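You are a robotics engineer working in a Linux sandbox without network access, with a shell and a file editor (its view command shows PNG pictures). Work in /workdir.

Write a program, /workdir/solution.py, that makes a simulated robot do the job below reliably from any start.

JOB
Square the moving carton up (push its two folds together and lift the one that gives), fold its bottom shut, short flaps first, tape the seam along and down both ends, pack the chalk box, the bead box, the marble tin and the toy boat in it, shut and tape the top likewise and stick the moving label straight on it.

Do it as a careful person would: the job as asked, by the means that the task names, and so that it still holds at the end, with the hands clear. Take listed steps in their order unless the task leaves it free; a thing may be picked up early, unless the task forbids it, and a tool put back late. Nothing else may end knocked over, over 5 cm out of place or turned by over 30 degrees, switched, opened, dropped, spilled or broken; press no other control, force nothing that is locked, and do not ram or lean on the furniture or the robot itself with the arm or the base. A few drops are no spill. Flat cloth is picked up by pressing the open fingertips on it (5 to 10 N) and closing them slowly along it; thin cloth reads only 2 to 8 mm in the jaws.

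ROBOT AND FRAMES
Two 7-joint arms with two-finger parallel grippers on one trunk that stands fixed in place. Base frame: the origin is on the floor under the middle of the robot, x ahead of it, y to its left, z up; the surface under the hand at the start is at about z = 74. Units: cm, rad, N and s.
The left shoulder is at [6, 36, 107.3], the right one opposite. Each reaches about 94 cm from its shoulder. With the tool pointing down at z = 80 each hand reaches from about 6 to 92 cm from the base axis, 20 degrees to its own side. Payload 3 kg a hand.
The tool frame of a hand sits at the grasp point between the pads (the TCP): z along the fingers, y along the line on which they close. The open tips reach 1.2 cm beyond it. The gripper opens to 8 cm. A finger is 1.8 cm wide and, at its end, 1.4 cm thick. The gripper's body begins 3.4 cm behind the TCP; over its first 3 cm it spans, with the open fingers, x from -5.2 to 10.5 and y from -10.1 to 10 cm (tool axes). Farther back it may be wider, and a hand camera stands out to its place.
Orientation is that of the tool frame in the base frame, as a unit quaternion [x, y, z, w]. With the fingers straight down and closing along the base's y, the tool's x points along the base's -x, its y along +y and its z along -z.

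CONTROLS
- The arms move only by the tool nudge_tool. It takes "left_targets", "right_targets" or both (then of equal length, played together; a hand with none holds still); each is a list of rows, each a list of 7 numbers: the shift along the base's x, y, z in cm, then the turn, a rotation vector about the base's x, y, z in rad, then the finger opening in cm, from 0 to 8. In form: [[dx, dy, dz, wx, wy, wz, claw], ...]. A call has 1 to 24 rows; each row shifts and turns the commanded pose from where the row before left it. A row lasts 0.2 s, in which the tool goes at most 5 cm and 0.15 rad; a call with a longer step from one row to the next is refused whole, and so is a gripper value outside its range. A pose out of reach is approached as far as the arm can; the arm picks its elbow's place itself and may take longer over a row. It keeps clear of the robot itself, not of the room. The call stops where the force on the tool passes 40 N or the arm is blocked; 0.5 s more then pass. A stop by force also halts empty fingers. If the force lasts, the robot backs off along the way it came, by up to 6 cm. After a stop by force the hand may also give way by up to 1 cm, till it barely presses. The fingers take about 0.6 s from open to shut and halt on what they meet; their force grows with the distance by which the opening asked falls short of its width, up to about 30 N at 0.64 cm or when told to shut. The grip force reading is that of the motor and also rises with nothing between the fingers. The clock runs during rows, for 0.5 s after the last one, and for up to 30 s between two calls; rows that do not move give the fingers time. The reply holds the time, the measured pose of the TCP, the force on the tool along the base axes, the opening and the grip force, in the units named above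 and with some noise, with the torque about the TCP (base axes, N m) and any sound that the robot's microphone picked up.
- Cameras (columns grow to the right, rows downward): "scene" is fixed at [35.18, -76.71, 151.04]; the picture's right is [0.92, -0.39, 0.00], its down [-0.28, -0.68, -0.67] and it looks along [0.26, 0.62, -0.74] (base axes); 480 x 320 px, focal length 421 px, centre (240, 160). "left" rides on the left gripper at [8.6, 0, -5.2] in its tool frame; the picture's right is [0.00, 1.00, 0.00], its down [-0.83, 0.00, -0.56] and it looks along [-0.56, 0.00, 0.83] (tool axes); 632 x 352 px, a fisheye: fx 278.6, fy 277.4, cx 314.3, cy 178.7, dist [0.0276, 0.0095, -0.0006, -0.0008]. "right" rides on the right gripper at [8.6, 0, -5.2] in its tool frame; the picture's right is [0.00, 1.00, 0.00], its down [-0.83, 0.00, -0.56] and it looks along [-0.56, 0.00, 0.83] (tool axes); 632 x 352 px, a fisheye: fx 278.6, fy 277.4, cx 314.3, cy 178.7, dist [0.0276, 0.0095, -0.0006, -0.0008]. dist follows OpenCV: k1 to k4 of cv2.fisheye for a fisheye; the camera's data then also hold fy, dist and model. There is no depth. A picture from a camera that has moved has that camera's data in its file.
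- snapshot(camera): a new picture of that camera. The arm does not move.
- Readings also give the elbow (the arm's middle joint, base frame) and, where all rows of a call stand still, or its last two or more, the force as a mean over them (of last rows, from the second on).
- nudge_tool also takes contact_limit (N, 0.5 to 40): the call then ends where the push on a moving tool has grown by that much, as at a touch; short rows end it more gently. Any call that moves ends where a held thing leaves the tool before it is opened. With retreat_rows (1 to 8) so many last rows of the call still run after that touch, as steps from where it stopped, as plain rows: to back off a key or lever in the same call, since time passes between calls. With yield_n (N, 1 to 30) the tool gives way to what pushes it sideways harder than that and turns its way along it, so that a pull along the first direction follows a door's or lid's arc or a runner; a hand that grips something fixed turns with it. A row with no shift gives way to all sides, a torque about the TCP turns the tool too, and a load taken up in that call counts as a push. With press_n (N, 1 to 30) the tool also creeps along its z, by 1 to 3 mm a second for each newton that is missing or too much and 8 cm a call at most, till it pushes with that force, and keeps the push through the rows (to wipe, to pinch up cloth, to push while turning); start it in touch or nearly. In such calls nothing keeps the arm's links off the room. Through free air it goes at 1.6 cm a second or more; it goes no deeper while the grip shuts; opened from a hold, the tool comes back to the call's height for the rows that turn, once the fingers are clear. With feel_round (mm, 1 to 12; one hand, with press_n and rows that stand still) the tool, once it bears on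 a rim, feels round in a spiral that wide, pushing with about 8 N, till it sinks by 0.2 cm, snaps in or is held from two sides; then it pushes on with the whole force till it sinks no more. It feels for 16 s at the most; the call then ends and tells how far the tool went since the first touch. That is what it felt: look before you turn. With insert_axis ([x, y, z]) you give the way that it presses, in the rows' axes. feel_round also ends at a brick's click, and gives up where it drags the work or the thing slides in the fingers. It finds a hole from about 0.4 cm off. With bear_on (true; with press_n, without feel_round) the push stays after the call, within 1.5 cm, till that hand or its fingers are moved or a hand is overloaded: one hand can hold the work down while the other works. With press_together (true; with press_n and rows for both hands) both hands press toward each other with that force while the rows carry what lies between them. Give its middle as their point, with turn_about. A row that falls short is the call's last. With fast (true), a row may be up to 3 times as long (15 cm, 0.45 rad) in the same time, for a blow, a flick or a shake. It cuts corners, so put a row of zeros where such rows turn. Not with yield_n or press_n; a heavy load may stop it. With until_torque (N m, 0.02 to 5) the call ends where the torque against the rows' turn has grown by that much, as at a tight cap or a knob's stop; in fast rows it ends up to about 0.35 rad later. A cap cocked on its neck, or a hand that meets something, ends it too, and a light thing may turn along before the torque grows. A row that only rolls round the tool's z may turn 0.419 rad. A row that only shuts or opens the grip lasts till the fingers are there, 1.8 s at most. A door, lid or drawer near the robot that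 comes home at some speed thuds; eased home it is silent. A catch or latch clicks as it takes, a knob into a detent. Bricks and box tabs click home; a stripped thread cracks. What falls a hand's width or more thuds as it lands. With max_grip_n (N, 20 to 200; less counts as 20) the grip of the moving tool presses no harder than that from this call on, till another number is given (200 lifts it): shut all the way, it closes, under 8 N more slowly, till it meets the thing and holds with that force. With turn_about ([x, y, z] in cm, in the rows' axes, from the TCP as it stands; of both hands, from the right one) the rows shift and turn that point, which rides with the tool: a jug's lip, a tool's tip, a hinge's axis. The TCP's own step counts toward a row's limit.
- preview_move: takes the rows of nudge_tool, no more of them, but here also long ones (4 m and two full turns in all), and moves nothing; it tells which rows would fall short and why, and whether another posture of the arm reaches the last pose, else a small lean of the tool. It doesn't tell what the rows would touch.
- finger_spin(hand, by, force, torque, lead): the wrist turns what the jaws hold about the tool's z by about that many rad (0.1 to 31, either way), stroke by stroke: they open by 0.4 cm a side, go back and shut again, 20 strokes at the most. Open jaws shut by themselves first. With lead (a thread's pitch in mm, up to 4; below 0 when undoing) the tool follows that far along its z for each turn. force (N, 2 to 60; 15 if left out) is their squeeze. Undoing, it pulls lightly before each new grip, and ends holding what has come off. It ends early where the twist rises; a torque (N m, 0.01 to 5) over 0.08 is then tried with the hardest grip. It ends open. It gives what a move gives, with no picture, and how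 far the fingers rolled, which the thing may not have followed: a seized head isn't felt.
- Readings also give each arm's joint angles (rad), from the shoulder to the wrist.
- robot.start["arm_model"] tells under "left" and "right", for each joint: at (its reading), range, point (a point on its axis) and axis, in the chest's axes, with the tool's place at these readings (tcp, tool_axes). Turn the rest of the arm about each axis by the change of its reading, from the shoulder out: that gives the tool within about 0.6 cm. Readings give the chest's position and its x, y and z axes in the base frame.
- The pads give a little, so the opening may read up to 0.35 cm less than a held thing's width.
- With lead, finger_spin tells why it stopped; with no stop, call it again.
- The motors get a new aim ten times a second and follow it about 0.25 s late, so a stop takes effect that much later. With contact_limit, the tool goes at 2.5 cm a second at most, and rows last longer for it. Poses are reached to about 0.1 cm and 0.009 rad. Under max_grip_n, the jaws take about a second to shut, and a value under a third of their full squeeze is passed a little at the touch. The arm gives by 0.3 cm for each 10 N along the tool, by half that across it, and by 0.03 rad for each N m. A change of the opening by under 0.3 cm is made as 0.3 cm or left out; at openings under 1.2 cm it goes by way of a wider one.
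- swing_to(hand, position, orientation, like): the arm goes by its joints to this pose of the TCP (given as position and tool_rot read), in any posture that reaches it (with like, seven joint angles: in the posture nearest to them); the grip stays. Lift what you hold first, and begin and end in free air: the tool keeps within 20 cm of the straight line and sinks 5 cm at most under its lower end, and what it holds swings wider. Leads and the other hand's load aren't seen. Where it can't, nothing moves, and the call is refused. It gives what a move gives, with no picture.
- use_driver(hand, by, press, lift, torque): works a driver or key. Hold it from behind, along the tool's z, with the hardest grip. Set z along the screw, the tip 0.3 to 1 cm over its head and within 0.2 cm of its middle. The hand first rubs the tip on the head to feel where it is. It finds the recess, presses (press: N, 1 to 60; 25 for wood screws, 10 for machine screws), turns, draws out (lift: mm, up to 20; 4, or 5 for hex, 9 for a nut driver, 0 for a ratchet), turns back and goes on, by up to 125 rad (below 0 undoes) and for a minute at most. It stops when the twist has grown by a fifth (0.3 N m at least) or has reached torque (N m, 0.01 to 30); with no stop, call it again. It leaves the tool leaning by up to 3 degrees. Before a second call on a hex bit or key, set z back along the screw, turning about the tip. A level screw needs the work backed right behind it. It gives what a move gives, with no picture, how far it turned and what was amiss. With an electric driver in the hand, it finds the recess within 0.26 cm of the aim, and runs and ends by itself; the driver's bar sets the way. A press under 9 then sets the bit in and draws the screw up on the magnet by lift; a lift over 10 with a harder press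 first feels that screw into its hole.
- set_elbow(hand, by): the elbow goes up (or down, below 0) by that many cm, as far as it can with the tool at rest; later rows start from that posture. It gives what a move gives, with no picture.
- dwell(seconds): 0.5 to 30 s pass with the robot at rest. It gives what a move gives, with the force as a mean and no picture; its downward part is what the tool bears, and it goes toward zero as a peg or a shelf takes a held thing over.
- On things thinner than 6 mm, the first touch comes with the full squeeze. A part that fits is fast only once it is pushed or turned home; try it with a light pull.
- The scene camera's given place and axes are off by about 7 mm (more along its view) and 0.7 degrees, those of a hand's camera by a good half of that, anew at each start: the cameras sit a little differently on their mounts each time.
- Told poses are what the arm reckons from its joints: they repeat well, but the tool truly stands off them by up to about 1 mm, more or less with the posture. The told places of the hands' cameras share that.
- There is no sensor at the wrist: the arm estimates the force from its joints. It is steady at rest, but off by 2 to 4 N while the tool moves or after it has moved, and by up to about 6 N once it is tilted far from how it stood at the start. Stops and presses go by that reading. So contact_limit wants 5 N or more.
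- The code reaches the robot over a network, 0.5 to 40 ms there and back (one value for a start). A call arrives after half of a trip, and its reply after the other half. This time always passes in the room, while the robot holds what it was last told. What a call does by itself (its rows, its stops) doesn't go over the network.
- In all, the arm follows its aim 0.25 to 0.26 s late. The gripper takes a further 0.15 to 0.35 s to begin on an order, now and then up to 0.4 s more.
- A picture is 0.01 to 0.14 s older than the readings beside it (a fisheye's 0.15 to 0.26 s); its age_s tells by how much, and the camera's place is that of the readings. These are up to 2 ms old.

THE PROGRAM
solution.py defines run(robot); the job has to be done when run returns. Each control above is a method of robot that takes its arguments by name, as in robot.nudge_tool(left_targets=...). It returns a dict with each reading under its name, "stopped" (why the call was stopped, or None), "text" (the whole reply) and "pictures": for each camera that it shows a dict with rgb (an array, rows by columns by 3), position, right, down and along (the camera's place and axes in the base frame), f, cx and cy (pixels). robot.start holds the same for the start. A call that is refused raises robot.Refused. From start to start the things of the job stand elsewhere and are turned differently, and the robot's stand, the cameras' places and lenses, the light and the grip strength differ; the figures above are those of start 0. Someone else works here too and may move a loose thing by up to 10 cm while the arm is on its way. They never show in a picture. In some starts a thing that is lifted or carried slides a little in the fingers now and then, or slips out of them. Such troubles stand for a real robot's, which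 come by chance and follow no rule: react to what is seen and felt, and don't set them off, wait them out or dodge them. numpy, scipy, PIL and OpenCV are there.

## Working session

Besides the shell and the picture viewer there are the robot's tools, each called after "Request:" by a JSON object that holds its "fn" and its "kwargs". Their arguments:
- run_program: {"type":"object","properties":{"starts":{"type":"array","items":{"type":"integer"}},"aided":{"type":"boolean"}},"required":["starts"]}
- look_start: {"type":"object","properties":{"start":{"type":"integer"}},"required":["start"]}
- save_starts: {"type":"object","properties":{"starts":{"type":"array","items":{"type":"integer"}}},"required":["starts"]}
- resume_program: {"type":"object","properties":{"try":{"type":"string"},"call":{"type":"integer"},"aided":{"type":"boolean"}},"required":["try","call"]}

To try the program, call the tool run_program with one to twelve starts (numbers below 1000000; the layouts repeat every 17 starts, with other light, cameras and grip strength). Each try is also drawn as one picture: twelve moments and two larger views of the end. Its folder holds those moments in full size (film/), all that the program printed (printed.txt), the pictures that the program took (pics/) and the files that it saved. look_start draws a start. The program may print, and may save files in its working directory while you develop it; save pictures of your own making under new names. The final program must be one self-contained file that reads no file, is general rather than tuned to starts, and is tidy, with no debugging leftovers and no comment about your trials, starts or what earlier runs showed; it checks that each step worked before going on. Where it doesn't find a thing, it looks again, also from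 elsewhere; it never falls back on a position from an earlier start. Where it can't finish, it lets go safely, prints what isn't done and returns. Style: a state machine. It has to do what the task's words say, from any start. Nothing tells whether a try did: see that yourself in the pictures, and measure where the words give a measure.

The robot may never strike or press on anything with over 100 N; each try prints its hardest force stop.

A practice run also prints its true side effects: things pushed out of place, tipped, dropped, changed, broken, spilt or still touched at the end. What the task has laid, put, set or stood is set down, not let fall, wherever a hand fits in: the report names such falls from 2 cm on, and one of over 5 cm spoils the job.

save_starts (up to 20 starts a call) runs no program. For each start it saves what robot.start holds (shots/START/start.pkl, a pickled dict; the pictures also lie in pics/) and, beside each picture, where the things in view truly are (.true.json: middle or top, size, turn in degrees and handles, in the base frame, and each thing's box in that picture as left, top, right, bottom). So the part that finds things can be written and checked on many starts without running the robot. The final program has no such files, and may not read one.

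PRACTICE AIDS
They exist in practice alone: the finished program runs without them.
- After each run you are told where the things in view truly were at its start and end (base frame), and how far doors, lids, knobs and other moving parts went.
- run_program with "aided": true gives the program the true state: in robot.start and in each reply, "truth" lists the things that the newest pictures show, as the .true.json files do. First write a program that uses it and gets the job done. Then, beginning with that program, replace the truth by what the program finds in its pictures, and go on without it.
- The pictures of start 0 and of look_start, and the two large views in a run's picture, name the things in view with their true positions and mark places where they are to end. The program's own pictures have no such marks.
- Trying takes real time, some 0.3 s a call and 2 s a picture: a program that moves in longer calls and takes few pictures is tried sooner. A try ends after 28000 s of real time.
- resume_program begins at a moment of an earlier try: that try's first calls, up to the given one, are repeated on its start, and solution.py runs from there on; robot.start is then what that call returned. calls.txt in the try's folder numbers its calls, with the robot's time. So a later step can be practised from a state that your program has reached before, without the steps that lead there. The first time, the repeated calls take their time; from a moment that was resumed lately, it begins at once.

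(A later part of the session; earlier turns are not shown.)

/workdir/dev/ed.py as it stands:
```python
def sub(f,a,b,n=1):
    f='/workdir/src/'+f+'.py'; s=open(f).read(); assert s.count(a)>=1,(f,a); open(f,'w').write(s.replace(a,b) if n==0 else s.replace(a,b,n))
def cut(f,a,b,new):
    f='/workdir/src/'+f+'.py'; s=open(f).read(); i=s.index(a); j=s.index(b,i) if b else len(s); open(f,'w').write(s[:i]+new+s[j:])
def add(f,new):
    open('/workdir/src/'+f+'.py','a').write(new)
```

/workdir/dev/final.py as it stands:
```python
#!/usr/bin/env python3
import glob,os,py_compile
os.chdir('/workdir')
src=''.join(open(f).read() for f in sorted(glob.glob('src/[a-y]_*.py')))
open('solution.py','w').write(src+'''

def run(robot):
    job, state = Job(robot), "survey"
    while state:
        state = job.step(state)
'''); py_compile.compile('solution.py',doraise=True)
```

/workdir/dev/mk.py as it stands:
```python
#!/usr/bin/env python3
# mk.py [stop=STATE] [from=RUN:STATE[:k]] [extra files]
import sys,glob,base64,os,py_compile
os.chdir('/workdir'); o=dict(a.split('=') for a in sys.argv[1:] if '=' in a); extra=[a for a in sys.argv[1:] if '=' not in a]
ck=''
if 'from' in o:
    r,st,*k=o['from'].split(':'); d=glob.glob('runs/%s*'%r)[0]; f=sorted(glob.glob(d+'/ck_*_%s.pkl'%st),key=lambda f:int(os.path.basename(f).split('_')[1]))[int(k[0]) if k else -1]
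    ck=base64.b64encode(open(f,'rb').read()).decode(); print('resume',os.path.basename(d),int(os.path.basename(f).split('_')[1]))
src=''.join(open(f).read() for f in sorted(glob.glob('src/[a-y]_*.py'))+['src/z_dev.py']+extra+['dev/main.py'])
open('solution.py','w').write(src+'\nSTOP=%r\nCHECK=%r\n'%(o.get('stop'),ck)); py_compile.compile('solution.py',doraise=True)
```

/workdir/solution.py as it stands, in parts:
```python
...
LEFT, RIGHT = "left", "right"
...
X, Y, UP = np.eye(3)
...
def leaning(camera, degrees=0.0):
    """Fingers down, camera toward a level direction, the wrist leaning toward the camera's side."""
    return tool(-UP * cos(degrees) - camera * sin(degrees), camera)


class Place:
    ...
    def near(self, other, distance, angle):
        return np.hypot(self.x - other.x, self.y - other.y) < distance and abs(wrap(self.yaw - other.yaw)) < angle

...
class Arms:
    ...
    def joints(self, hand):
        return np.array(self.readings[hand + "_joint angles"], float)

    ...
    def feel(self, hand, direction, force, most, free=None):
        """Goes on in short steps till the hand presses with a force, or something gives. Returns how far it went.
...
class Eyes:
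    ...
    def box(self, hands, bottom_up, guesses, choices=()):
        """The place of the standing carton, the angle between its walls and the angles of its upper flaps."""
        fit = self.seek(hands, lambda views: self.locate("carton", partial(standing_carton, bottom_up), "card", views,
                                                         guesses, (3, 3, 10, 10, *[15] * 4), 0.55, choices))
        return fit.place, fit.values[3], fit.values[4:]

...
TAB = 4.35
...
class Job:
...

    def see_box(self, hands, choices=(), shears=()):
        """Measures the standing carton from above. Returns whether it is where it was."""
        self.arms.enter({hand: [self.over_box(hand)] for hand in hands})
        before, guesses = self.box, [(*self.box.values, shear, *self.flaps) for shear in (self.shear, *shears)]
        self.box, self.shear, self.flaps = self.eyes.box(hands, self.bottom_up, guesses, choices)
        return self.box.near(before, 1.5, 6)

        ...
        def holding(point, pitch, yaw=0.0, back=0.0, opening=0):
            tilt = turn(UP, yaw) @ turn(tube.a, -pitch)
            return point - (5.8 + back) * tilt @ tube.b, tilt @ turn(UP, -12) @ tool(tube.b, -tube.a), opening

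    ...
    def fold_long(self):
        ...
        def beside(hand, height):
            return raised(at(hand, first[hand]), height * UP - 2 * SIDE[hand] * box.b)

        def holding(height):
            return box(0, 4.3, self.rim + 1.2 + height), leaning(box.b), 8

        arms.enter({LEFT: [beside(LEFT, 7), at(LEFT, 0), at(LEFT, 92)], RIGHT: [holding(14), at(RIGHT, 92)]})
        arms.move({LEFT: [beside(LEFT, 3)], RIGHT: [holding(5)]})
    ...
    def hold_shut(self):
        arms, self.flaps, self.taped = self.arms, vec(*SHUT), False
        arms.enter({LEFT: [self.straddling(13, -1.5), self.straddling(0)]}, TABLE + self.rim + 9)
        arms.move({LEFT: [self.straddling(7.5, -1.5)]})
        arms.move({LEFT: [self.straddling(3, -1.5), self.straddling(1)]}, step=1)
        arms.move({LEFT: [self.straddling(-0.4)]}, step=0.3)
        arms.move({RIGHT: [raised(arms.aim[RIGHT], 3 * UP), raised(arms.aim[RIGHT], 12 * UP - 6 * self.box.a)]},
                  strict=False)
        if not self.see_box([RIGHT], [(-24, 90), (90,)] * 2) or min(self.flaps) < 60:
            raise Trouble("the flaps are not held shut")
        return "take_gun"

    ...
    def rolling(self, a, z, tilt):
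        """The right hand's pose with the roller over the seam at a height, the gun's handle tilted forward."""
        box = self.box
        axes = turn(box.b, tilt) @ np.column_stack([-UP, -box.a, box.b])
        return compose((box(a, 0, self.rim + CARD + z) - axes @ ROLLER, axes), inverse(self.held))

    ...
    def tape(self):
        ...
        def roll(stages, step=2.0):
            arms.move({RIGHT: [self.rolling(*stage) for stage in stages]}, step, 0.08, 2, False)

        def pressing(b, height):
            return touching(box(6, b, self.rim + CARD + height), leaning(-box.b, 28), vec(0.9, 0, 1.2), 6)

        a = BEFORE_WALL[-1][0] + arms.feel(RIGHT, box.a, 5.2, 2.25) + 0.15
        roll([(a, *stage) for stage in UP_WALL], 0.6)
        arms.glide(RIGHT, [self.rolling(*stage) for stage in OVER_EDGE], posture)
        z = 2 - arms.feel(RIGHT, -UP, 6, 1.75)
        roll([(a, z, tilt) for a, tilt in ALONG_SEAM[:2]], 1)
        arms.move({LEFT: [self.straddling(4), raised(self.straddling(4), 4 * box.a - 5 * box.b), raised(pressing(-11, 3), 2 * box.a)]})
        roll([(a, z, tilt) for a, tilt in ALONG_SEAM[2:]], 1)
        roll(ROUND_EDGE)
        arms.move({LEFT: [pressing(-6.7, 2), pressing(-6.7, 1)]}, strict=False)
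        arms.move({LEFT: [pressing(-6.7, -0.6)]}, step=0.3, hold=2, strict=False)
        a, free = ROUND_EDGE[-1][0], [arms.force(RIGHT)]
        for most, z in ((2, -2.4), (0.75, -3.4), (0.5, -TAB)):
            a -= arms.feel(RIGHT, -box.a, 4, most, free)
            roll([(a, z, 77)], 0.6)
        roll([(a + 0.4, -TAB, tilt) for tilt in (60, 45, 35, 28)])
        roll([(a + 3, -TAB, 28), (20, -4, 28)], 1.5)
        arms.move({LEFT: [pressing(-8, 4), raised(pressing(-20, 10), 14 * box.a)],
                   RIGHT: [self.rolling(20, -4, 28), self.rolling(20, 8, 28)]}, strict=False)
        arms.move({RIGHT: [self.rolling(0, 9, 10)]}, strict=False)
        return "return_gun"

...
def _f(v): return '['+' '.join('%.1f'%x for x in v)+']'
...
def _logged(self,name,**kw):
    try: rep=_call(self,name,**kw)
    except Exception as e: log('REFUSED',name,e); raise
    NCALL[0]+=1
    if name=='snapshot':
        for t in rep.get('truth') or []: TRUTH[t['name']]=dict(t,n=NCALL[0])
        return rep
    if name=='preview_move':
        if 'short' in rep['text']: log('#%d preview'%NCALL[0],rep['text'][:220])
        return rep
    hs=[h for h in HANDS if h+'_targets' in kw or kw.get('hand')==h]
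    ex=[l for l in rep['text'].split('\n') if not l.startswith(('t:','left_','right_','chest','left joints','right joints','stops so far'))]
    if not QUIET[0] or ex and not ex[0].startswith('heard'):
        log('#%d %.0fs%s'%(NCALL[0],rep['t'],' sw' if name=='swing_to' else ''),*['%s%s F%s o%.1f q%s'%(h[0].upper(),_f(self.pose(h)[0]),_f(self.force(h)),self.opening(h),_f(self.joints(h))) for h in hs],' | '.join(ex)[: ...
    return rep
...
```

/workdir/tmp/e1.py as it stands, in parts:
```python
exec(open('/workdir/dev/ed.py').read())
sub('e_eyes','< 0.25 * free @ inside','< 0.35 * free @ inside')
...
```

```bash
cd /workdir && python3 - <<'E'
exec(open('/workdir/dev/ed.py').read())
sub('p_job','''        def holding(height):
            return box(0, 4.3, self.rim + 1.2 + height), leaning(box.b), 8
''','''        def holding(height):
            covered = self.flaps[flap[RIGHT]] > 10
            return beside(RIGHT, height) if covered else (box(0, 4.3, self.rim + 1.2 + height), leaning(box.b), 8)
''')
sub('p_job','''        if not self.see_box([RIGHT], [(-24, 90), (90,)] * 2) or min(self.flaps) < 60:
''','''        if not self.see_box([RIGHT], [(-24, 90), (90,)] * 2, leeway=3) or min(self.flaps) < 60:
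''')
sub('p_job','def see_box(self, hands, choices=(), shears=()):','def see_box(self, hands, choices=(), shears=(), leeway=1.5):')
sub('p_job','return self.box.near(before, 1.5, 6)','return self.box.near(before, leeway, 4 * leeway)')
sub('p_job','z = 2 - arms.feel(RIGHT, -UP, 6, 1.75)','z = 2 - arms.feel(RIGHT, -UP, 8.5, 2)')
sub('p_job','''        roll([(a + 3, -TAB, 28), (20, -4, 28)], 1.5)
''','''        roll([(a + 4, -TAB, 28)], 1.5)
''')
sub('p_job','RIGHT: [self.rolling(20, -4, 28), self.rolling(20, 8, 28)]}','RIGHT: [self.rolling(a + 4, z, 28) for z in (-TAB, 8)]}')
sub('z_dev',"_f(self.joints(h))) for h in hs]","'['+' '.join('%.2f'%x for x in self.joints(h))+']') for h in hs]")
E
grep -h "o2.[3-9]" runs/069*/log.txt runs/070*/log.txt | grep "^#[0-9]* [0-9]*s R" | cut -c1-80 | head -30; python3 dev/final.py && python3 dev/names.py solution.py; python3 dev/mk.py
```

```text
#436 558s R[71.8 -33.1 91.1] F[3.4 -3.9 -3.3] o2.3 q[-1.3 1.3 1.3 2.1 0.1 0.1 -0
#437 559s R[71.7 -32.9 91.2] F[3.1 -4.3 -3.5] o2.4 q[-1.3 1.3 1.3 2.1 0.1 0.1 -0
#438 560s R[71.6 -32.8 91.1] F[3.9 -4.8 -3.4] o2.4 q[-1.3 1.3 1.3 2.1 0.1 0.1 -0
#439 562s R[72.8 -34.6 93.4] F[3.4 -3.6 -4.9] o2.5 q[-1.3 1.4 1.3 2.1 0.2 0.3 -0
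#188 232s R[77.1 -29.5 98.6] F[3.1 -6.1 -2.4] o2.3 q[-1.1 1.3 1.3 2.0 0.0 0.2 -0
#189 233s R[77.0 -29.3 98.6] F[3.8 -6.5 -2.9] o2.3 q[-1.1 1.3 1.3 2.0 0.0 0.2 -0
#190 235s R[78.1 -31.0 100.8] F[0.3 -3.8 -2.3] o2.4 q[-1.2 1.3 1.4 1.9 0.1 0.3 -
#177 228s R[77.0 -27.6 100.9] F[-1.1 0.6 -6.4] o2.3 q[-1.1 1.3 1.4 1.9 0.2 0.4 -
#173 221s R[73.8 -36.2 100.8] F[0.0 2.7 -3.9] o2.3 q[-1.4 1.3 1.4 2.0 0.1 0.4 -0
#532 673s R[72.1 -38.2 93.4] F[0.9 3.2 -3.4] o2.3 q[-1.4 1.4 1.3 2.1 0.2 0.3 -0.
#169 219s R[73.8 -35.4 100.9] F[-2.1 0.9 -4.1] o2.3 q[-1.4 1.4 1.4 2.1 0.1 0.3 -
#445 577s R[70.7 -37.1 93.4] F[-2.9 0.4 -3.7] o2.3 q[-1.4 1.5 1.3 2.2 0.1 0.1 -0
undefined set()
no attr set()
unused {'run', 'row'}
```

Request:
{"fn": "run_program", "kwargs": {"starts": [232,233,289,299,278,282,247,95,224,277,205,222], "aided": true}}

```text
start 232: the program ran to its end; ended at 105 s after 106 calls; force stops 0; side effects: toys board tipped; toys board on the floor; chalk box on the floor; bead box on the floor; marble tin on the floor; toy boat on the floor; picture: runs/076_start232/film.png
truly, at the start (base frame, cm): moving carton middle [61.1, -1.1, 74.2], turned -90.0 degrees; chalk box middle [52.5, 17.3, 76.4], turned -3.0 degrees; moving carton inside top [56.6, -1.1, 81.8], turned -90.0 degrees; bead box middle [73.5, 26.0, 76.8], turned -3.0 degrees; marble tin middle [63.3, 25.6, 76.8], turned -90.0 degrees; toy boat middle [68.1, 17.0, 77.0], turned -4.0 degrees; moving label middle [68.7, -52.0, 82.6], turned -93.0 degrees; moving carton back bottom flap middle [52.1, -16.1, 75.1], turned to 0.0 degrees (shut 90.0, open 0.0); moving carton back wall middle [61.0, -16.1, 75.1], turned to 178.0 degrees (shut 90.0, open 0.0); small yellow play board middle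 [62.0, 27.0, 74.5], turned -90.0 degrees; red tape gun middle [62.3, -35.4, 78.0], turned -3.0 degrees; moving carton back top flap middle [69.9, -16.2, 75.1], turned to 0.0 degrees (shut 90.0, open 0.0); moving carton front bottom flap middle [52.2, -1.1, 74.2], turned to 0.0 degrees (shut 90.0, open 0.0); small brown play board middle [62.1, -43.9, 74.5], turned -93.0 degrees; moving carton left bottom flap middle [52.6, 2.4, 74.8], turned to 0.0 degrees (shut 90.0, open 0.0); tennis ball middle [86.3, 40.1, 77.3], turned 72.0 degrees
truly, at the end (base frame, cm): chalk box middle [50.2, 73.2, 1.3], turned -42.0 degrees; moving carton inside top [61.2, 34.1, 81.8], turned -90.0 degrees; marble tin middle [14.9, 209.8, 2.7], turned -6.0 degrees; toy boat middle [60.4, 64.6, 1.9], turned -55.0 degrees; moving label middle [68.7, -52.0, 82.6], turned -93.0 degrees
truly, parts that move: moving carton back bottom flap turns from 90 (shut) to 0 (open) degrees: 0 at the start, 0 to 0 on the way, 0 at the end; moving carton back wall turns from 90 (shut) to 0 (open) degrees: 178 at the start, 178 to 178 on the way, 178 at the end; moving carton back top flap turns from 90 (shut) to 0 (open) degrees: 0 at the start, 0 to 0 on the way, 0 at the end; moving carton front bottom flap turns from 90 (shut) to 0 (open) degrees: 0 at the start, 0 to 0.1 on the way, 0.1 at the end; moving carton left bottom flap turns from 90 (shut) to 0 (open) degrees: 0 at the start, 0 to 0 on the way, 0 at the end; moving carton left wall turns from 90 (shut) to 0 (open) degrees: 2 at the start, 2 to 2 on the way, 2 at the end; moving carton left top flap turns from 90 (shut) to 0 (open) degrees: 0 at the start, 0 to 0 on the way, 0 at the end; moving carton front top flap turns from 90 (shut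) to 0 (open) degrees: 0 at the start, 0 to 0.1 on the way, 0.1 at the end
In place_flat: a move ended early (out of reach)
In check_flat: the left arm finds no way
In survey: the left arm finds no way
In survey: nothing yellow is in view
In survey: nothing yellow is in view
In survey: nothing yellow is in view
In survey: nothing yellow is in view
Not done: squaring the carton up, shutting and taping the bottom, packing the chalk box, packing the bead box, packing the marble tin, packing the toy boat, shutting and taping the top, sticking the label on

start 233: the program ran to its end; ended at 700 s after 539 calls; force stops 0; side effects: none; picture: runs/076_start233/film.png
truly, at the start (base frame, cm): moving carton middle [56.5, 1.3, 74.2], turned -95.0 degrees; chalk box middle [52.5, 22.3, 76.4], turned -3.0 degrees; moving carton inside top [52.0, 1.7, 81.8], turned -95.0 degrees; bead box middle [73.5, 31.0, 76.8], turned -3.0 degrees; marble tin middle [63.3, 30.6, 76.8], turned -90.0 degrees; toy boat middle [68.1, 22.0, 77.0], turned -4.0 degrees; moving label middle [70.0, -49.1, 82.6], turned -88.0 degrees; red tape gun middle [62.3, -32.9, 78.0], turned 2.0 degrees; moving carton back top flap middle [64.0, -14.5, 75.1], turned to 0.0 degrees (shut 90.0, open 0.0); moving carton back wall middle [55.1, -13.7, 75.1], turned to 178.0 degrees (shut 90.0, open 0.0); moving carton back bottom flap middle [46.3, -12.9, 75.1], turned to 0.0 degrees (shut 90.0, open 0.0); small brown play board middle [62.7, -41.5, 74.5], turned -88.0 degrees; moving carton front top flap middle [65.3, 0.5, 74.2], turned to 0.0 degrees (shut 90.0, open 0.0); moving carton left top flap middle [65.2, 4.0, 74.8], turned to 0.0 degrees (shut 90.0, open 0.0); small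 yellow play board middle [62.0, 32.0, 74.5], turned -90.0 degrees; label feeder middle [72.6, -49.0, 78.8], turned -88.0 degrees
truly, at the end (base frame, cm): moving carton middle [65.0, -5.1, 79.2], turned -56.0 degrees; moving label middle [56.1, -11.5, 84.5], turned 34.0 degrees; moving carton left top flap middle [54.8, -3.5, 83.9], turned to 89.9 degrees (shut 90.0, open 0.0); moving carton right top flap middle [62.9, -15.9, 83.9], turned to 89.9 degrees (shut 90.0, open 0.0); moving carton front top flap middle [61.8, -7.2, 84.3], turned to 90.2 degrees (shut 90.0, open 0.0); moving carton back top flap middle [55.8, -12.1, 84.3], turned to 90.1 degrees (shut 90.0, open 0.0); moving carton left wall middle [52.5, -0.5, 79.2], turned to 87.4 degrees (shut 90.0, open 0.0); moving carton right wall middle [65.1, -18.9, 79.2], turned to 87.4 degrees (shut 90.0, open 0.0); moving carton back wall middle [52.7, -14.3, 79.2], turned to 92.6 degrees (shut 90.0, open 0.0); red tape gun middle [62.0, -33.0, 78.0], turned 3.0 degrees; small brown play board middle [62.8, -41.5, 74.5], turned -88.0 degrees; label feeder middle [72.6, -49.0, 78.8], turned -88.0 degrees; moving carton leaflet middle [93.3, 0.6, 87.3], turned -94.0 degrees
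truly, parts that move: moving carton back top flap turns from 90 (shut) to 0 (open) degrees: 0 at the start, -126.9 to 90.3 on the way, 90.1 at the end; moving carton back wall turns from 90 (shut) to 0 (open) degrees: 178 at the start, 75.1 to 178 on the way, 92.6 at the end; moving carton back bottom flap turns from 90 (shut) to 0 (open) degrees: 0 at the start, -26.9 to 90 on the way, 90 at the end; moving carton front top flap turns from 90 (shut) to 0 (open) degrees: 0 at the start, -122.3 to 90.3 on the way, 90.2 at the end; moving carton left top flap turns from 90 (shut) to 0 (open) degrees: 0 at the start, -122.6 to 93.6 on the way, 89.9 at the end; moving carton left bottom flap turns from 90 (shut) to 0 (open) degrees: 0 at the start, -1.5 to 96.7 on the way, 89.7 at the end; moving carton left wall turns from 90 (shut) to 0 (open) degrees: 2 at the start, 2 to 104.9 on the way, 87.4 at the end; moving carton front bottom flap turns from 90 (shut) to 0 (open) degrees: 0 at the start, -29.9 to 90 on the way, 90 at the end

start 289: the program ran to its end; ended at 712 s after 549 calls; force stops 0; side effects: none; picture: runs/076_start289/film.png
truly, at the start (base frame, cm): moving carton middle [61.4, -2.2, 74.2], turned -95.0 degrees; chalk box middle [51.8, 17.0, 76.4], turned -4.0 degrees; moving carton inside top [56.9, -1.8, 81.8], turned -95.0 degrees; bead box middle [72.9, 25.5, 76.8], turned -4.0 degrees; marble tin middle [62.6, 25.2, 76.8], turned -91.0 degrees; toy boat middle [67.3, 16.5, 77.0], turned -5.0 degrees; moving label middle [68.9, -52.4, 82.6], turned -91.0 degrees; moving carton back bottom flap middle [51.1, -16.3, 75.1], turned to 0.0 degrees (shut 90.0, open 0.0); moving carton right bottom flap middle [51.2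, -19.9, 74.4], turned to -0.0 degrees (shut 90.0, open 0.0); moving carton back wall middle [60.0, -17.2, 75.1], turned to 178.0 degrees (shut 90.0, open 0.0); small yellow play board middle [61.4, 26.6, 74.5], turned -91.0 degrees; moving carton right wall middle [59.6, -20.7, 74.4], turned to 2.0 degrees (shut 90.0, open 0.0); red tape gun middle [62.2, -35.9, 78.0], turned -1.0 degrees; moving carton back top flap middle [68.8, -18.0, 75.1], turned to 0.0 degrees (shut 90.0, open 0.0); moving carton front bottom flap middle [52.5, -1.4, 74.2], turned to 0.0 degrees (shut 90.0, open 0.0); small brown play board middle [62.1, -44.5, 74.5], turned -91.0 degrees
truly, at the end (base frame, cm): moving carton middle [64.7, -7.3, 79.2], turned -60.0 degrees; moving label middle [55.5, -13.7, 84.7], turned 31.0 degrees; moving carton right top flap middle [61.8, -17.8, 83.9], turned to 89.6 degrees (shut 90.0, open 0.0); moving carton left top flap middle [54.6, -4.9, 83.9], turned to 89.6 degrees (shut 90.0, open 0.0); moving carton back top flap middle [55.0, -13.6, 84.4], turned to 87.9 degrees (shut 90.0, open 0.0); moving carton front top flap middle [61.4, -9.2, 84.4], turned to 88.1 degrees (shut 90.0, open 0.0); moving carton right wall middle [63.8, -21.1, 79.2], turned to 87.6 degrees (shut 90.0, open 0.0); moving carton left wall middle [52.6, -1.7, 79.2], turned to 87.6 degrees (shut 90.0, open 0.0); moving carton back wall middle [51.7, -15.5, 79.2], turned to 92.4 degrees (shut 90.0, open 0.0); red tape gun middle [61.8, -35.7, 78.0], turned -2.0 degrees; small brown play board middle [62.2, -44.5, 74.5], turned -91.0 degrees; moving carton leaflet middle [97.1, -12.2, 87.3], turned -85.0 degrees; label feeder middle [71.6, -52.5, 78.8], turned -91.0 degrees
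truly, parts that move: moving carton back bottom flap turns from 90 (shut) to 0 (open) degrees: 0 at the start, -28.3 to 90 on the way, 90 at the end; moving carton right bottom flap turns from 90 (shut) to 0 (open) degrees: -0 at the start, -1.4 to 96.4 on the way, 89.7 at the end; moving carton back wall turns from 90 (shut) to 0 (open) degrees: 178 at the start, 77.4 to 178 on the way, 92.4 at the end; moving carton right wall turns from 90 (shut) to 0 (open) degrees: 2 at the start, 2 to 102.6 on the way, 87.6 at the end; moving carton back top flap turns from 90 (shut) to 0 (open) degrees: 0 at the start, -126.6 to 88.4 on the way, 87.9 at the end; moving carton front bottom flap turns from 90 (shut) to 0 (open) degrees: 0 at the start, -26.9 to 90 on the way, 90 at the end; moving carton left bottom flap turns from 90 (shut) to 0 (open) degrees: 0 at the start, -0.6 to 96.2 on the way, 89.7 at the end; moving carton left wall turns from 90 (shut) to 0 (open) degrees: 2 at the start, 2 to 102.6 on the way, 87.6 at the end

start 299: the program ran to its end; ended at 789 s after 597 calls; force stops 0; side effects: none; picture: runs/076_start299/film.png
truly, at the start (base frame, cm): moving carton middle [66.1, 11.4, 74.2], turned -84.0 degrees; chalk box middle [54.6, 59.0, 76.4], turned -103.0 degrees; moving carton inside top [61.6, 10.9, 81.8], turned -84.0 degrees; bead box middle [59.3, 36.8, 76.8], turned -103.0 degrees; marble tin middle [60.8, 46.9, 76.8], turned 170.0 degrees; toy boat middle [51.5, 43.7, 77.0], turned -104.0 degrees; moving label middle [72.8, -40.4, 82.6], turned -86.0 degrees; moving carton back bottom flap middle [58.8, -4.5, 75.1], turned to 0.0 degrees (shut 90.0, open 0.0); moving carton back wall middle [67.7, -3.6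, 75.1], turned to 178.0 degrees (shut 90.0, open 0.0); moving carton front bottom flap middle [57.2, 10.4, 74.2], turned to 0.0 degrees (shut 90.0, open 0.0); red tape gun middle [64.5, -24.6, 78.0], turned 4.0 degrees; moving carton left bottom flap middle [57.3, 14.0, 74.8], turned to 0.0 degrees (shut 90.0, open 0.0); small yellow play board middle [62.4, 47.9, 74.5], turned 170.0 degrees; moving carton left wall middle [65.7, 14.8, 74.8], turned to 2.0 degrees (shut 90.0, open 0.0); moving carton back top flap middle [76.5, -2.6, 75.1], turned to 0.0 degrees (shut 90.0, open 0.0); small brown play board middle [65.3, -33.1, 74.5], turned -86.0 degrees
truly, at the end (base frame, cm): moving carton middle [65.7, 4.8, 79.2], turned -50.0 degrees; moving label middle [58.0, -2.6, 84.9], turned 42.0 degrees; moving carton right top flap middle [64.8, -6.0, 84.2], turned to 89.9 degrees (shut 90.0, open 0.0); moving carton left top flap middle [55.5, 5.4, 84.2], turned to 89.9 degrees (shut 90.0, open 0.0); moving carton back top flap middle [57.5, -3.0, 84.7], turned to 90.2 degrees (shut 90.0, open 0.0); moving carton front top flap middle [62.9, 2.5, 84.4], turned to 90.2 degrees (shut 90.0, open 0.0); moving carton right wall middle [67.3, -9.0, 79.5], turned to 87.4 degrees (shut 90.0, open 0.0); moving carton left wall middle [52.8, 8.1, 79.5], turned to 87.4 degrees (shut 90.0, open 0.0); moving carton back wall middle [54.4, -5.6, 79.8], turned to 92.6 degrees (shut 90.0, open 0.0); red tape gun middle [63.8, -24.6, 78.0], turned 6.0 degrees; small brown play board middle [65.4, -33.2, 74.5], turned -86.0 degrees; label feeder middle [75.6, -40.2, 78.8], turned -86.0 degrees
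truly, parts that move: moving carton back bottom flap turns from 90 (shut) to 0 (open) degrees: 0 at the start, -28.1 to 87.7 on the way, 87.7 at the end; moving carton back wall turns from 90 (shut) to 0 (open) degrees: 178 at the start, 75.5 to 178 on the way, 92.6 at the end; moving carton front bottom flap turns from 90 (shut) to 0 (open) degrees: 0 at the start, -27 to 88.7 on the way, 87.1 at the end; moving carton left bottom flap turns from 90 (shut) to 0 (open) degrees: 0 at the start, -0.3 to 96.5 on the way, 89.6 at the end; moving carton left wall turns from 90 (shut) to 0 (open) degrees: 2 at the start, 2 to 104.5 on the way, 87.4 at the end; moving carton back top flap turns from 90 (shut) to 0 (open) degrees: 0 at the start, -131 to 90.3 on the way, 90.2 at the end; moving carton front top flap turns from 90 (shut) to 0 (open) degrees: 0 at the start, -125.2 to 90.3 on the way, 90.2 at the end; moving carton left top flap turns from 90 (shut) to 0 (open) degrees: 0 at the start, -127.6 to 95.9 on the way, 89.9 at the end
In take_gun: what was held has slipped out
In aim_gun: the right arm cannot follow the seam

start 278: the program ran to its end; ended at 727 s after 550 calls; force stops 0; side effects: none; picture: runs/076_start278/film.png
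truly, at the start (base frame, cm): moving carton middle [63.3, 2.5, 74.2], turned -69.0 degrees; chalk box middle [57.5, 22.3, 76.4], turned -3.0 degrees; moving carton inside top [59.1, 0.8, 81.8], turned -69.0 degrees; bead box middle [78.5, 31.0, 76.8], turned -3.0 degrees; marble tin middle [68.3, 30.6, 76.8], turned -90.0 degrees; toy boat middle [73.1, 22.0, 77.0], turned -4.0 degrees; moving label middle [74.2, -50.4, 82.6], turned -92.0 degrees; small yellow play board middle [67.0, 32.0, 74.5], turned -90.0 degrees; moving carton back bottom flap middle [60.5, -14.7, 75.1], turned to 0.0 degrees (shut 90.0, open 0.0); moving carton front bottom flap middle [55.0, -0.8, 74.2], turned to 0.0 degrees (shut 90.0, open 0.0); moving carton left bottom flap middle [54.1, 2.6, 74.8], turned to 0.0 degrees (shut 90.0, open 0.0); moving carton back wall middle [68.7, -11.5, 75.1], turned to 178.0 degrees (shut 90.0, open 0.0); moving carton left wall middle [62.0, 5.7, 74.8], turned to 2.0 degrees (shut 90.0, open 0.0); moving carton left top flap middle [69.9, 8.8, 74.8], turned to 0.0 degrees (shut 90.0, open 0.0); red tape gun middle [67.6, -33.8, 78.0], turned -2.0 degrees; moving carton front top flap middle [71.6, 5.7, 74.2], turned to 0.0 degrees (shut 90.0, open 0.0)
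truly, at the end (base frame, cm): moving carton middle [64.6, -4.0, 79.2], turned -57.0 degrees; moving label middle [55.5, -10.6, 84.5], turned 33.0 degrees; moving carton right top flap middle [62.2, -14.7, 83.9], turned to 89.7 degrees (shut 90.0, open 0.0); moving carton left top flap middle [54.4, -2.2, 83.9], turned to 89.7 degrees (shut 90.0, open 0.0); moving carton back top flap middle [55.3, -10.8, 84.3], turned to 89.4 degrees (shut 90.0, open 0.0); moving carton front top flap middle [61.4, -6.1, 84.3], turned to 89.9 degrees (shut 90.0, open 0.0); moving carton right wall middle [64.4, -17.8, 79.2], turned to 87.4 degrees (shut 90.0, open 0.0); moving carton left wall middle [52.2, 0.9, 79.2], turned to 87.4 degrees (shut 90.0, open 0.0); moving carton back wall middle [52.1, -12.9, 79.2], turned to 92.6 degrees (shut 90.0, open 0.0); red tape gun middle [67.5, -33.8, 78.0], turned -2.0 degrees; small brown play board middle [67.6, -42.3, 74.5], turned -92.0 degrees; label feeder middle [76.9, -50.4, 78.8], turned -92.0 degrees
truly, parts that move: moving carton back bottom flap turns from 90 (shut) to 0 (open) degrees: 0 at the start, -27.8 to 90.3 on the way, 90 at the end; moving carton front bottom flap turns from 90 (shut) to 0 (open) degrees: 0 at the start, -28.2 to 90.3 on the way, 90 at the end; moving carton left bottom flap turns from 90 (shut) to 0 (open) degrees: 0 at the start, -1.5 to 97.4 on the way, 89.7 at the end; moving carton back wall turns from 90 (shut) to 0 (open) degrees: 178 at the start, 75.2 to 178 on the way, 92.6 at the end; moving carton left wall turns from 90 (shut) to 0 (open) degrees: 2 at the start, 2 to 104.8 on the way, 87.4 at the end; moving carton left top flap turns from 90 (shut) to 0 (open) degrees: 0 at the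 start, -121.5 to 99.5 on the way, 89.7 at the end; moving carton front top flap turns from 90 (shut) to 0 (open) degrees: 0 at the start, -123.4 to 90 on the way, 89.9 at the end; moving carton back top flap turns from 90 (shut) to 0 (open) degrees: 0 at the start, -126.1 to 89.5 on the way, 89.4 at the end

start 282: the program ran to its end; ended at 734 s after 557 calls; force stops 0; side effects: none; picture: runs/076_start282/film.png
truly, at the start (base frame, cm): moving carton middle [66.1, 11.4, 74.2], turned -84.0 degrees; chalk box middle [54.6, 59.0, 76.4], turned -103.0 degrees; moving carton inside top [61.6, 10.9, 81.8], turned -84.0 degrees; bead box middle [59.3, 36.8, 76.8], turned -103.0 degrees; marble tin middle [60.8, 46.9, 76.8], turned 170.0 degrees; toy boat middle [51.4, 43.8, 77.0], turned -104.0 degrees; moving label middle [72.9, -40.4, 82.6], turned -86.0 degrees; moving carton back bottom flap middle [58.8, -4.5, 75.1], turned to 0.0 degrees (shut 90.0, open 0.0); moving carton back wall middle [67.7, -3.5, 75.1], turned to 178.0 degrees (shut 90.0, open 0.0); moving carton front bottom flap middle [57.2, 10.4, 74.2], turned to 0.0 degrees (shut 90.0, open 0.0); moving carton left bottom flap middle [57.3, 14.0, 74.8], turned to 0.0 degrees (shut 90.0, open 0.0); moving carton left wall middle [65.7, 14.9, 74.8], turned to 2.0 degrees (shut 90.0, open 0.0); moving carton back top flap middle [76.5, -2.6, 75.1], turned to 0.0 degrees (shut 90.0, open 0.0); red tape gun middle [64.5, -24.6, 78.0], turned 4.0 degrees; moving carton front top flap middle [74.9, 12.3, 74.2], turned to 0.0 degrees (shut 90.0, open 0.0); small yellow play board middle [62.4, 47.9, 74.5], turned 170.0 degrees
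truly, at the end (base frame, cm): moving carton middle [64.4, 3.5, 79.2], turned -50.0 degrees; moving label middle [56.1, -3.9, 84.5], turned 40.0 degrees; moving carton right top flap middle [63.2, -7.4, 83.9], turned to 89.7 degrees (shut 90.0, open 0.0); moving carton left top flap middle [54.1, 4.1, 83.9], turned to 89.7 degrees (shut 90.0, open 0.0); moving carton back top flap middle [55.9, -4.4, 84.3], turned to 89.8 degrees (shut 90.0, open 0.0); moving carton front top flap middle [61.4, 1.0, 84.3], turned to 89.9 degrees (shut 90.0, open 0.0); moving carton left wall middle [51.5, 7.0, 79.2], turned to 87.4 degrees (shut 90.0, open 0.0); moving carton right wall middle [65.8, -10.3, 79.2], turned to 87.4 degrees (shut 90.0, open 0.0); moving carton back wall middle [52.9, -6.8, 79.2], turned to 92.6 degrees (shut 90.0, open 0.0); red tape gun middle [63.8, -24.1, 78.0], turned 6.0 degrees; small brown play board middle [65.5, -33.1, 74.5], turned -86.0 degrees; label feeder middle [75.6, -40.1, 78.8], turned -86.0 degrees
truly, parts that move: moving carton back bottom flap turns from 90 (shut) to 0 (open) degrees: 0 at the start, -25.4 to 90.3 on the way, 90 at the end; moving carton back wall turns from 90 (shut) to 0 (open) degrees: 178 at the start, 76.5 to 178 on the way, 92.6 at the end; moving carton front bottom flap turns from 90 (shut) to 0 (open) degrees: 0 at the start, -24.4 to 90.2 on the way, 90 at the end; moving carton left bottom flap turns from 90 (shut) to 0 (open) degrees: 0 at the start, -0.9 to 91.6 on the way, 89.7 at the end; moving carton left wall turns from 90 (shut) to 0 (open) degrees: 2 at the start, 2 to 103.5 on the way, 87.4 at the end; moving carton back top flap turns from 90 (shut) to 0 (open) degrees: 0 at the start, -126.7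 to 89.9 on the way, 89.8 at the end; moving carton front top flap turns from 90 (shut) to 0 (open) degrees: 0 at the start, -124.1 to 90 on the way, 89.9 at the end; moving carton left top flap turns from 90 (shut) to 0 (open) degrees: 0 at the start, -123.8 to 91.4 on the way, 89.7 at the end

start 247: the program ran to its end; ended at 725 s after 555 calls; force stops 0; side effects: none; picture: runs/076_start247/film.png
truly, at the start (base frame, cm): moving carton middle [51.9, -3.7, 74.2], turned -13.0 degrees; chalk box middle [47.4, 18.8, 76.4], turned -3.0 degrees; moving carton inside top [50.9, -8.1, 81.8], turned -13.0 degrees; bead box middle [68.4, 27.4, 76.8], turned -3.0 degrees; marble tin middle [58.2, 27.1, 76.8], turned -90.0 degrees; toy boat middle [63.0, 18.4, 77.0], turned -4.0 degrees; moving label middle [67.0, -53.0, 82.6], turned -89.0 degrees; moving carton back bottom flap middle [64.5, -15.8, 75.1], turned to 0.0 degrees (shut 90.0, open 0.0); moving carton right bottom flap middle [68.0, -16.2, 74.4], turned to -0.0 degrees (shut 90.0, open 0.0); red tape gun middle [59.7, -36.7, 78.0], turned 1.0 degrees; moving carton back wall middle [66.5, -7.1, 75.1], turned to 178.0 degrees (shut 90.0, open 0.0); small yellow play board middle [56.9, 28.5, 74.5], turned -90.0 degrees; moving carton front bottom flap middle [49.9, -12.4, 74.2], turned to 0.0 degrees (shut 90.0, open 0.0); moving carton left top flap middle [50.4, 5.3, 74.8], turned to 0.0 degrees (shut 90.0, open 0.0); moving carton left bottom flap middle [46.6, -11.2, 74.8], turned to 0.0 degrees (shut 90.0, open 0.0); moving carton front top flap middle [53.9, 4.9, 74.2], turned to 0.0 degrees (shut 90.0, open 0.0)
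truly, at the end (base frame, cm): moving carton middle [65.4, -5.1, 79.2], turned -57.0 degrees; moving label middle [56.4, -11.6, 84.9], turned 33.0 degrees; moving carton right top flap middle [63.1, -15.7, 84.2], turned to 89.9 degrees (shut 90.0, open 0.0); moving carton left top flap middle [55.4, -3.1, 84.2], turned to 89.9 degrees (shut 90.0, open 0.0); moving carton back top flap middle [56.2, -11.7, 84.7], turned to 89.9 degrees (shut 90.0, open 0.0); moving carton front top flap middle [62.4, -7.1, 84.4], turned to 90.2 degrees (shut 90.0, open 0.0); moving carton left wall middle [53.1, -0.1, 79.5], turned to 87.6 degrees (shut 90.0, open 0.0); moving carton right wall middle [65.1, -18.9, 79.5], turned to 87.6 degrees (shut 90.0, open 0.0); moving carton back wall middle [52.8, -13.9, 79.7], turned to 92.4 degrees (shut 90.0, open 0.0); red tape gun middle [59.8, -36.6, 78.0], turned 0.0 degrees; small brown play board middle [59.9, -45.3, 74.5], turned -89.0 degrees; moving carton leaflet middle [94.8, 1.4, 87.3], turned -88.0 degrees; small yellow play board middle [57.4, 29.2, 74.5], turned -92.0 degrees; label feeder middle [69.6, -53.0, 78.8], turned -89.0 degrees
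truly, parts that move: moving carton back bottom flap turns from 90 (shut) to 0 (open) degrees: 0 at the start, -28.3 to 88.1 on the way, 88.1 at the end; moving carton right bottom flap turns from 90 (shut) to 0 (open) degrees: -0 at the start, -1.2 to 96.3 on the way, 89.6 at the end; moving carton back wall turns from 90 (shut) to 0 (open) degrees: 178 at the start, 77 to 178 on the way, 92.4 at the end; moving carton front bottom flap turns from 90 (shut) to 0 (open) degrees: 0 at the start, -27.8 to 88.1 on the way, 88.1 at the end; moving carton left top flap turns from 90 (shut) to 0 (open) degrees: 0 at the start, -126.2 to 104.6 on the way, 89.9 at the end; moving carton left bottom flap turns from 90 (shut) to 0 (open) degrees: 0 at the start, 0 to 98 on the way, 89.6 at the end; moving carton front top flap turns from 90 (shut) to 0 (open) degrees: 0 at the start, -124.9 to 90.3 on the way, 90.2 at the end; moving carton back top flap turns from 90 (shut) to 0 (open) degrees: 0 at the start, -131.9 to 90 on the way, 89.9 at the end
In take_gun: what was held has slipped out

start 95: the program ran to its end; ended at 742 s after 557 calls; force stops 0; side effects: none; picture: runs/076_start95/film.png
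truly, at the start (base frame, cm): moving carton middle [66.1, 11.4, 74.2], turned -84.0 degrees; chalk box middle [54.6, 59.0, 76.4], turned -103.0 degrees; moving carton inside top [61.6, 10.9, 81.8], turned -84.0 degrees; bead box middle [59.3, 36.8, 76.8], turned -103.0 degrees; marble tin middle [60.8, 46.9, 76.8], turned 170.0 degrees; toy boat middle [51.4, 43.8, 77.0], turned -104.0 degrees; moving label middle [72.9, -40.4, 82.6], turned -86.0 degrees; moving carton back bottom flap middle [58.8, -4.5, 75.1], turned to 0.0 degrees (shut 90.0, open 0.0); moving carton right bottom flap middle [59.6, -7.9, 74.4], turned to -0.0 degrees (shut 90.0, open 0.0); moving carton back wall middle [67.7, -3.5, 75.1], turned to 178.0 degrees (shut 90.0, open 0.0); moving carton front bottom flap middle [57.2, 10.4, 74.2], turned to 0.0 degrees (shut 90.0, open 0.0); moving carton left bottom flap middle [57.3, 14.0, 74.8], turned to 0.0 degrees (shut 90.0, open 0.0); red tape gun middle [64.5, -24.6, 78.0], turned 4.0 degrees; moving carton left wall middle [65.7, 14.9, 74.8], turned to 2.0 degrees (shut 90.0, open 0.0); moving carton back top flap middle [76.5, -2.6, 75.1], turned to 0.0 degrees (shut 90.0, open 0.0); small brown play board middle [65.3, -33.1, 74.5], turned -86.0 degrees
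truly, at the end (base frame, cm): moving carton middle [63.6, 4.1, 79.2], turned -52.0 degrees; moving label middle [55.2, -3.3, 84.5], turned 38.0 degrees; moving carton left top flap middle [53.4, 4.9, 83.9], turned to 89.9 degrees (shut 90.0, open 0.0); moving carton right top flap middle [62.3, -6.8, 83.9], turned to 89.9 degrees (shut 90.0, open 0.0); moving carton front top flap middle [60.7, 1.7, 84.3], turned to 90.2 degrees (shut 90.0, open 0.0); moving carton back top flap middle [55.0, -3.6, 84.3], turned to 90.0 degrees (shut 90.0, open 0.0); moving carton left wall middle [50.9, 7.8, 79.2], turned to 87.4 degrees (shut 90.0, open 0.0); moving carton right wall middle [64.8, -9.7, 79.2], turned to 87.4 degrees (shut 90.0, open 0.0); moving carton back wall middle [52.0, -6.0, 79.2], turned to 92.6 degrees (shut 90.0, open 0.0); red tape gun middle [64.7, -24.3, 78.0], turned 6.0 degrees; small brown play board middle [65.5, -33.1, 74.5], turned -86.0 degrees; label feeder middle [75.7, -40.1, 78.8], turned -86.0 degrees
truly, parts that move: moving carton back bottom flap turns from 90 (shut) to 0 (open) degrees: 0 at the start, -24.4 to 90.2 on the way, 90 at the end; moving carton right bottom flap turns from 90 (shut) to 0 (open) degrees: -0 at the start, -1.4 to 91.7 on the way, 89.7 at the end; moving carton back wall turns from 90 (shut) to 0 (open) degrees: 178 at the start, 75 to 178 on the way, 92.6 at the end; moving carton front bottom flap turns from 90 (shut) to 0 (open) degrees: 0 at the start, -25.5 to 90.2 on the way, 90 at the end; moving carton left bottom flap turns from 90 (shut) to 0 (open) degrees: 0 at the start, 0 to 91.4 on the way, 89.7 at the end; moving carton left wall turns from 90 (shut) to 0 (open) degrees: 2 at the start,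 2 to 105 on the way, 87.4 at the end; moving carton back top flap turns from 90 (shut) to 0 (open) degrees: 0 at the start, -125.4 to 90.2 on the way, 90 at the end; moving carton left top flap turns from 90 (shut) to 0 (open) degrees: 0 at the start, -123.4 to 98.2 on the way, 89.9 at the end

start 224: the program ran to its end; ended at 312 s after 250 calls; force stops 0; side effects: none; picture: runs/076_start224/film.png
truly, at the start (base frame, cm): moving carton middle [65.5, 13.1, 74.2], turned -96.0 degrees; chalk box middle [52.5, 32.3, 76.4], turned -3.0 degrees; moving carton inside top [61.1, 13.5, 81.8], turned -96.0 degrees; bead box middle [73.5, 41.0, 76.8], turned -3.0 degrees; marble tin middle [63.3, 40.6, 76.8], turned -90.0 degrees; toy boat middle [68.1, 32.0, 77.0], turned -4.0 degrees; moving label middle [70.0, -37.1, 82.6], turned -92.0 degrees; small yellow play board middle [62.0, 42.0, 74.5], turned -90.0 degrees; moving carton back bottom flap middle [55.2, -1.0, 75.1], turned to 0.0 degrees (shut 90.0, open 0.0); moving carton back wall middle [64.1, -1.9, 75.1], turned to 178.0 degrees (shut 90.0, open 0.0); moving carton left bottom flap middle [57.4, 17.4, 74.8], turned to 0.0 degrees (shut 90.0, open 0.0); moving carton front bottom flap middle [56.7, 13.9, 74.2], turned to 0.0 degrees (shut 90.0, open 0.0); red tape gun middle [63.5, -20.5, 78.0], turned -2.0 degrees; moving carton left wall middle [65.9, 16.6, 74.8], turned to 2.0 degrees (shut 90.0, open 0.0); moving carton back top flap middle [72.9, -2.7, 75.1], turned to 0.0 degrees (shut 90.0, open 0.0)
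truly, at the end (base frame, cm): moving carton middle [53.6, -1.6, 86.6], turned -42.0 degrees; chalk box middle [52.5, 35.1, 76.4], turned -5.0 degrees; moving carton inside top [58.7, 4.1, 91.1], turned -42.0 degrees; bead box middle [73.8, 43.0, 76.8], turned -5.0 degrees; marble tin middle [63.6, 43.0, 76.8], turned -92.0 degrees; toy boat middle [68.0, 34.2, 77.0], turned -6.0 degrees; moving label middle [70.0, -37.1, 82.6], turned -92.0 degrees; moving carton left bottom flap middle [53.4, 8.8, 91.3], turned to 89.7 degrees (shut 90.0, open 0.0); moving carton right bottom flap middle [64.6, -0.9, 91.3], turned to 89.7 degrees (shut 90.0, open 0.0); moving carton front bottom flap middle [56.2, 1.3, 91.7], turned to 89.7 degrees (shut 90.0, open 0.0); moving carton back bottom flap middle [61.8, 6.6, 91.7], turned to 89.7 degrees (shut 90.0, open 0.0); moving carton left wall middle [50.7, 11.4, 86.6], turned to 87.6 degrees (shut 90.0, open 0.0); moving carton right wall middle [67.3, -3.5, 86.6], turned to 87.6 degrees (shut 90.0, open 0.0); moving carton back wall middle [64.3, 9.5, 86.6], turned to 92.4 degrees (shut 90.0, open 0.0); moving carton left top flap middle [50.7, 11.4, 78.2], turned to 0.0 degrees (shut 90.0, open 0.0); moving carton right top flap middle [67.3, -3.5, 78.2], turned to -0.0 degrees (shut 90.0, open 0.0)
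truly, parts that move: moving carton back bottom flap turns from 90 (shut) to 0 (open) degrees: 0 at the start, -27.1 to 89.8 on the way, 89.7 at the end; moving carton back wall turns from 90 (shut) to 0 (open) degrees: 178 at the start, 78.6 to 178 on the way, 92.4 at the end; moving carton left bottom flap turns from 90 (shut) to 0 (open) degrees: 0 at the start, -1.5 to 95.8 on the way, 89.7 at the end; moving carton front bottom flap turns from 90 (shut) to 0 (open) degrees: 0 at the start, -27.9 to 89.8 on the way, 89.7 at the end; moving carton left wall turns from 90 (shut) to 0 (open) degrees: 2 at the start, 2 to 101.5 on the way, 87.6 at the end; moving carton back top flap turns from 90 (shut) to 0 (open) degrees: 0 at the start, -0.1 to 4 on the way, 1.1 at the end; moving carton left top flap turns from 90 (shut) to 0 (open) degrees: 0 at the start, 0 to 0 on the way, 0 at the end; moving carton front top flap turns from 90 (shut) to 0 (open) degrees: 0 at the start, 0 to 3.2 on the way, 1.3 at the end
In turn_over: a place is out of the right arm's reach
In turn_over: a place is out of the right arm's reach
In turn_over: a place is out of the right arm's reach
In turn_over: a place is out of the right arm's reach
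In turn_over: a place is out of the right arm's reach
Not done: packing the chalk box, packing the bead box, packing the marble tin, packing the toy boat, shutting and taping the top, sticking the label on

start 277: the program ran to its end; ended at 720 s after 547 calls; force stops 0; side effects: none; picture: runs/076_start277/film.png
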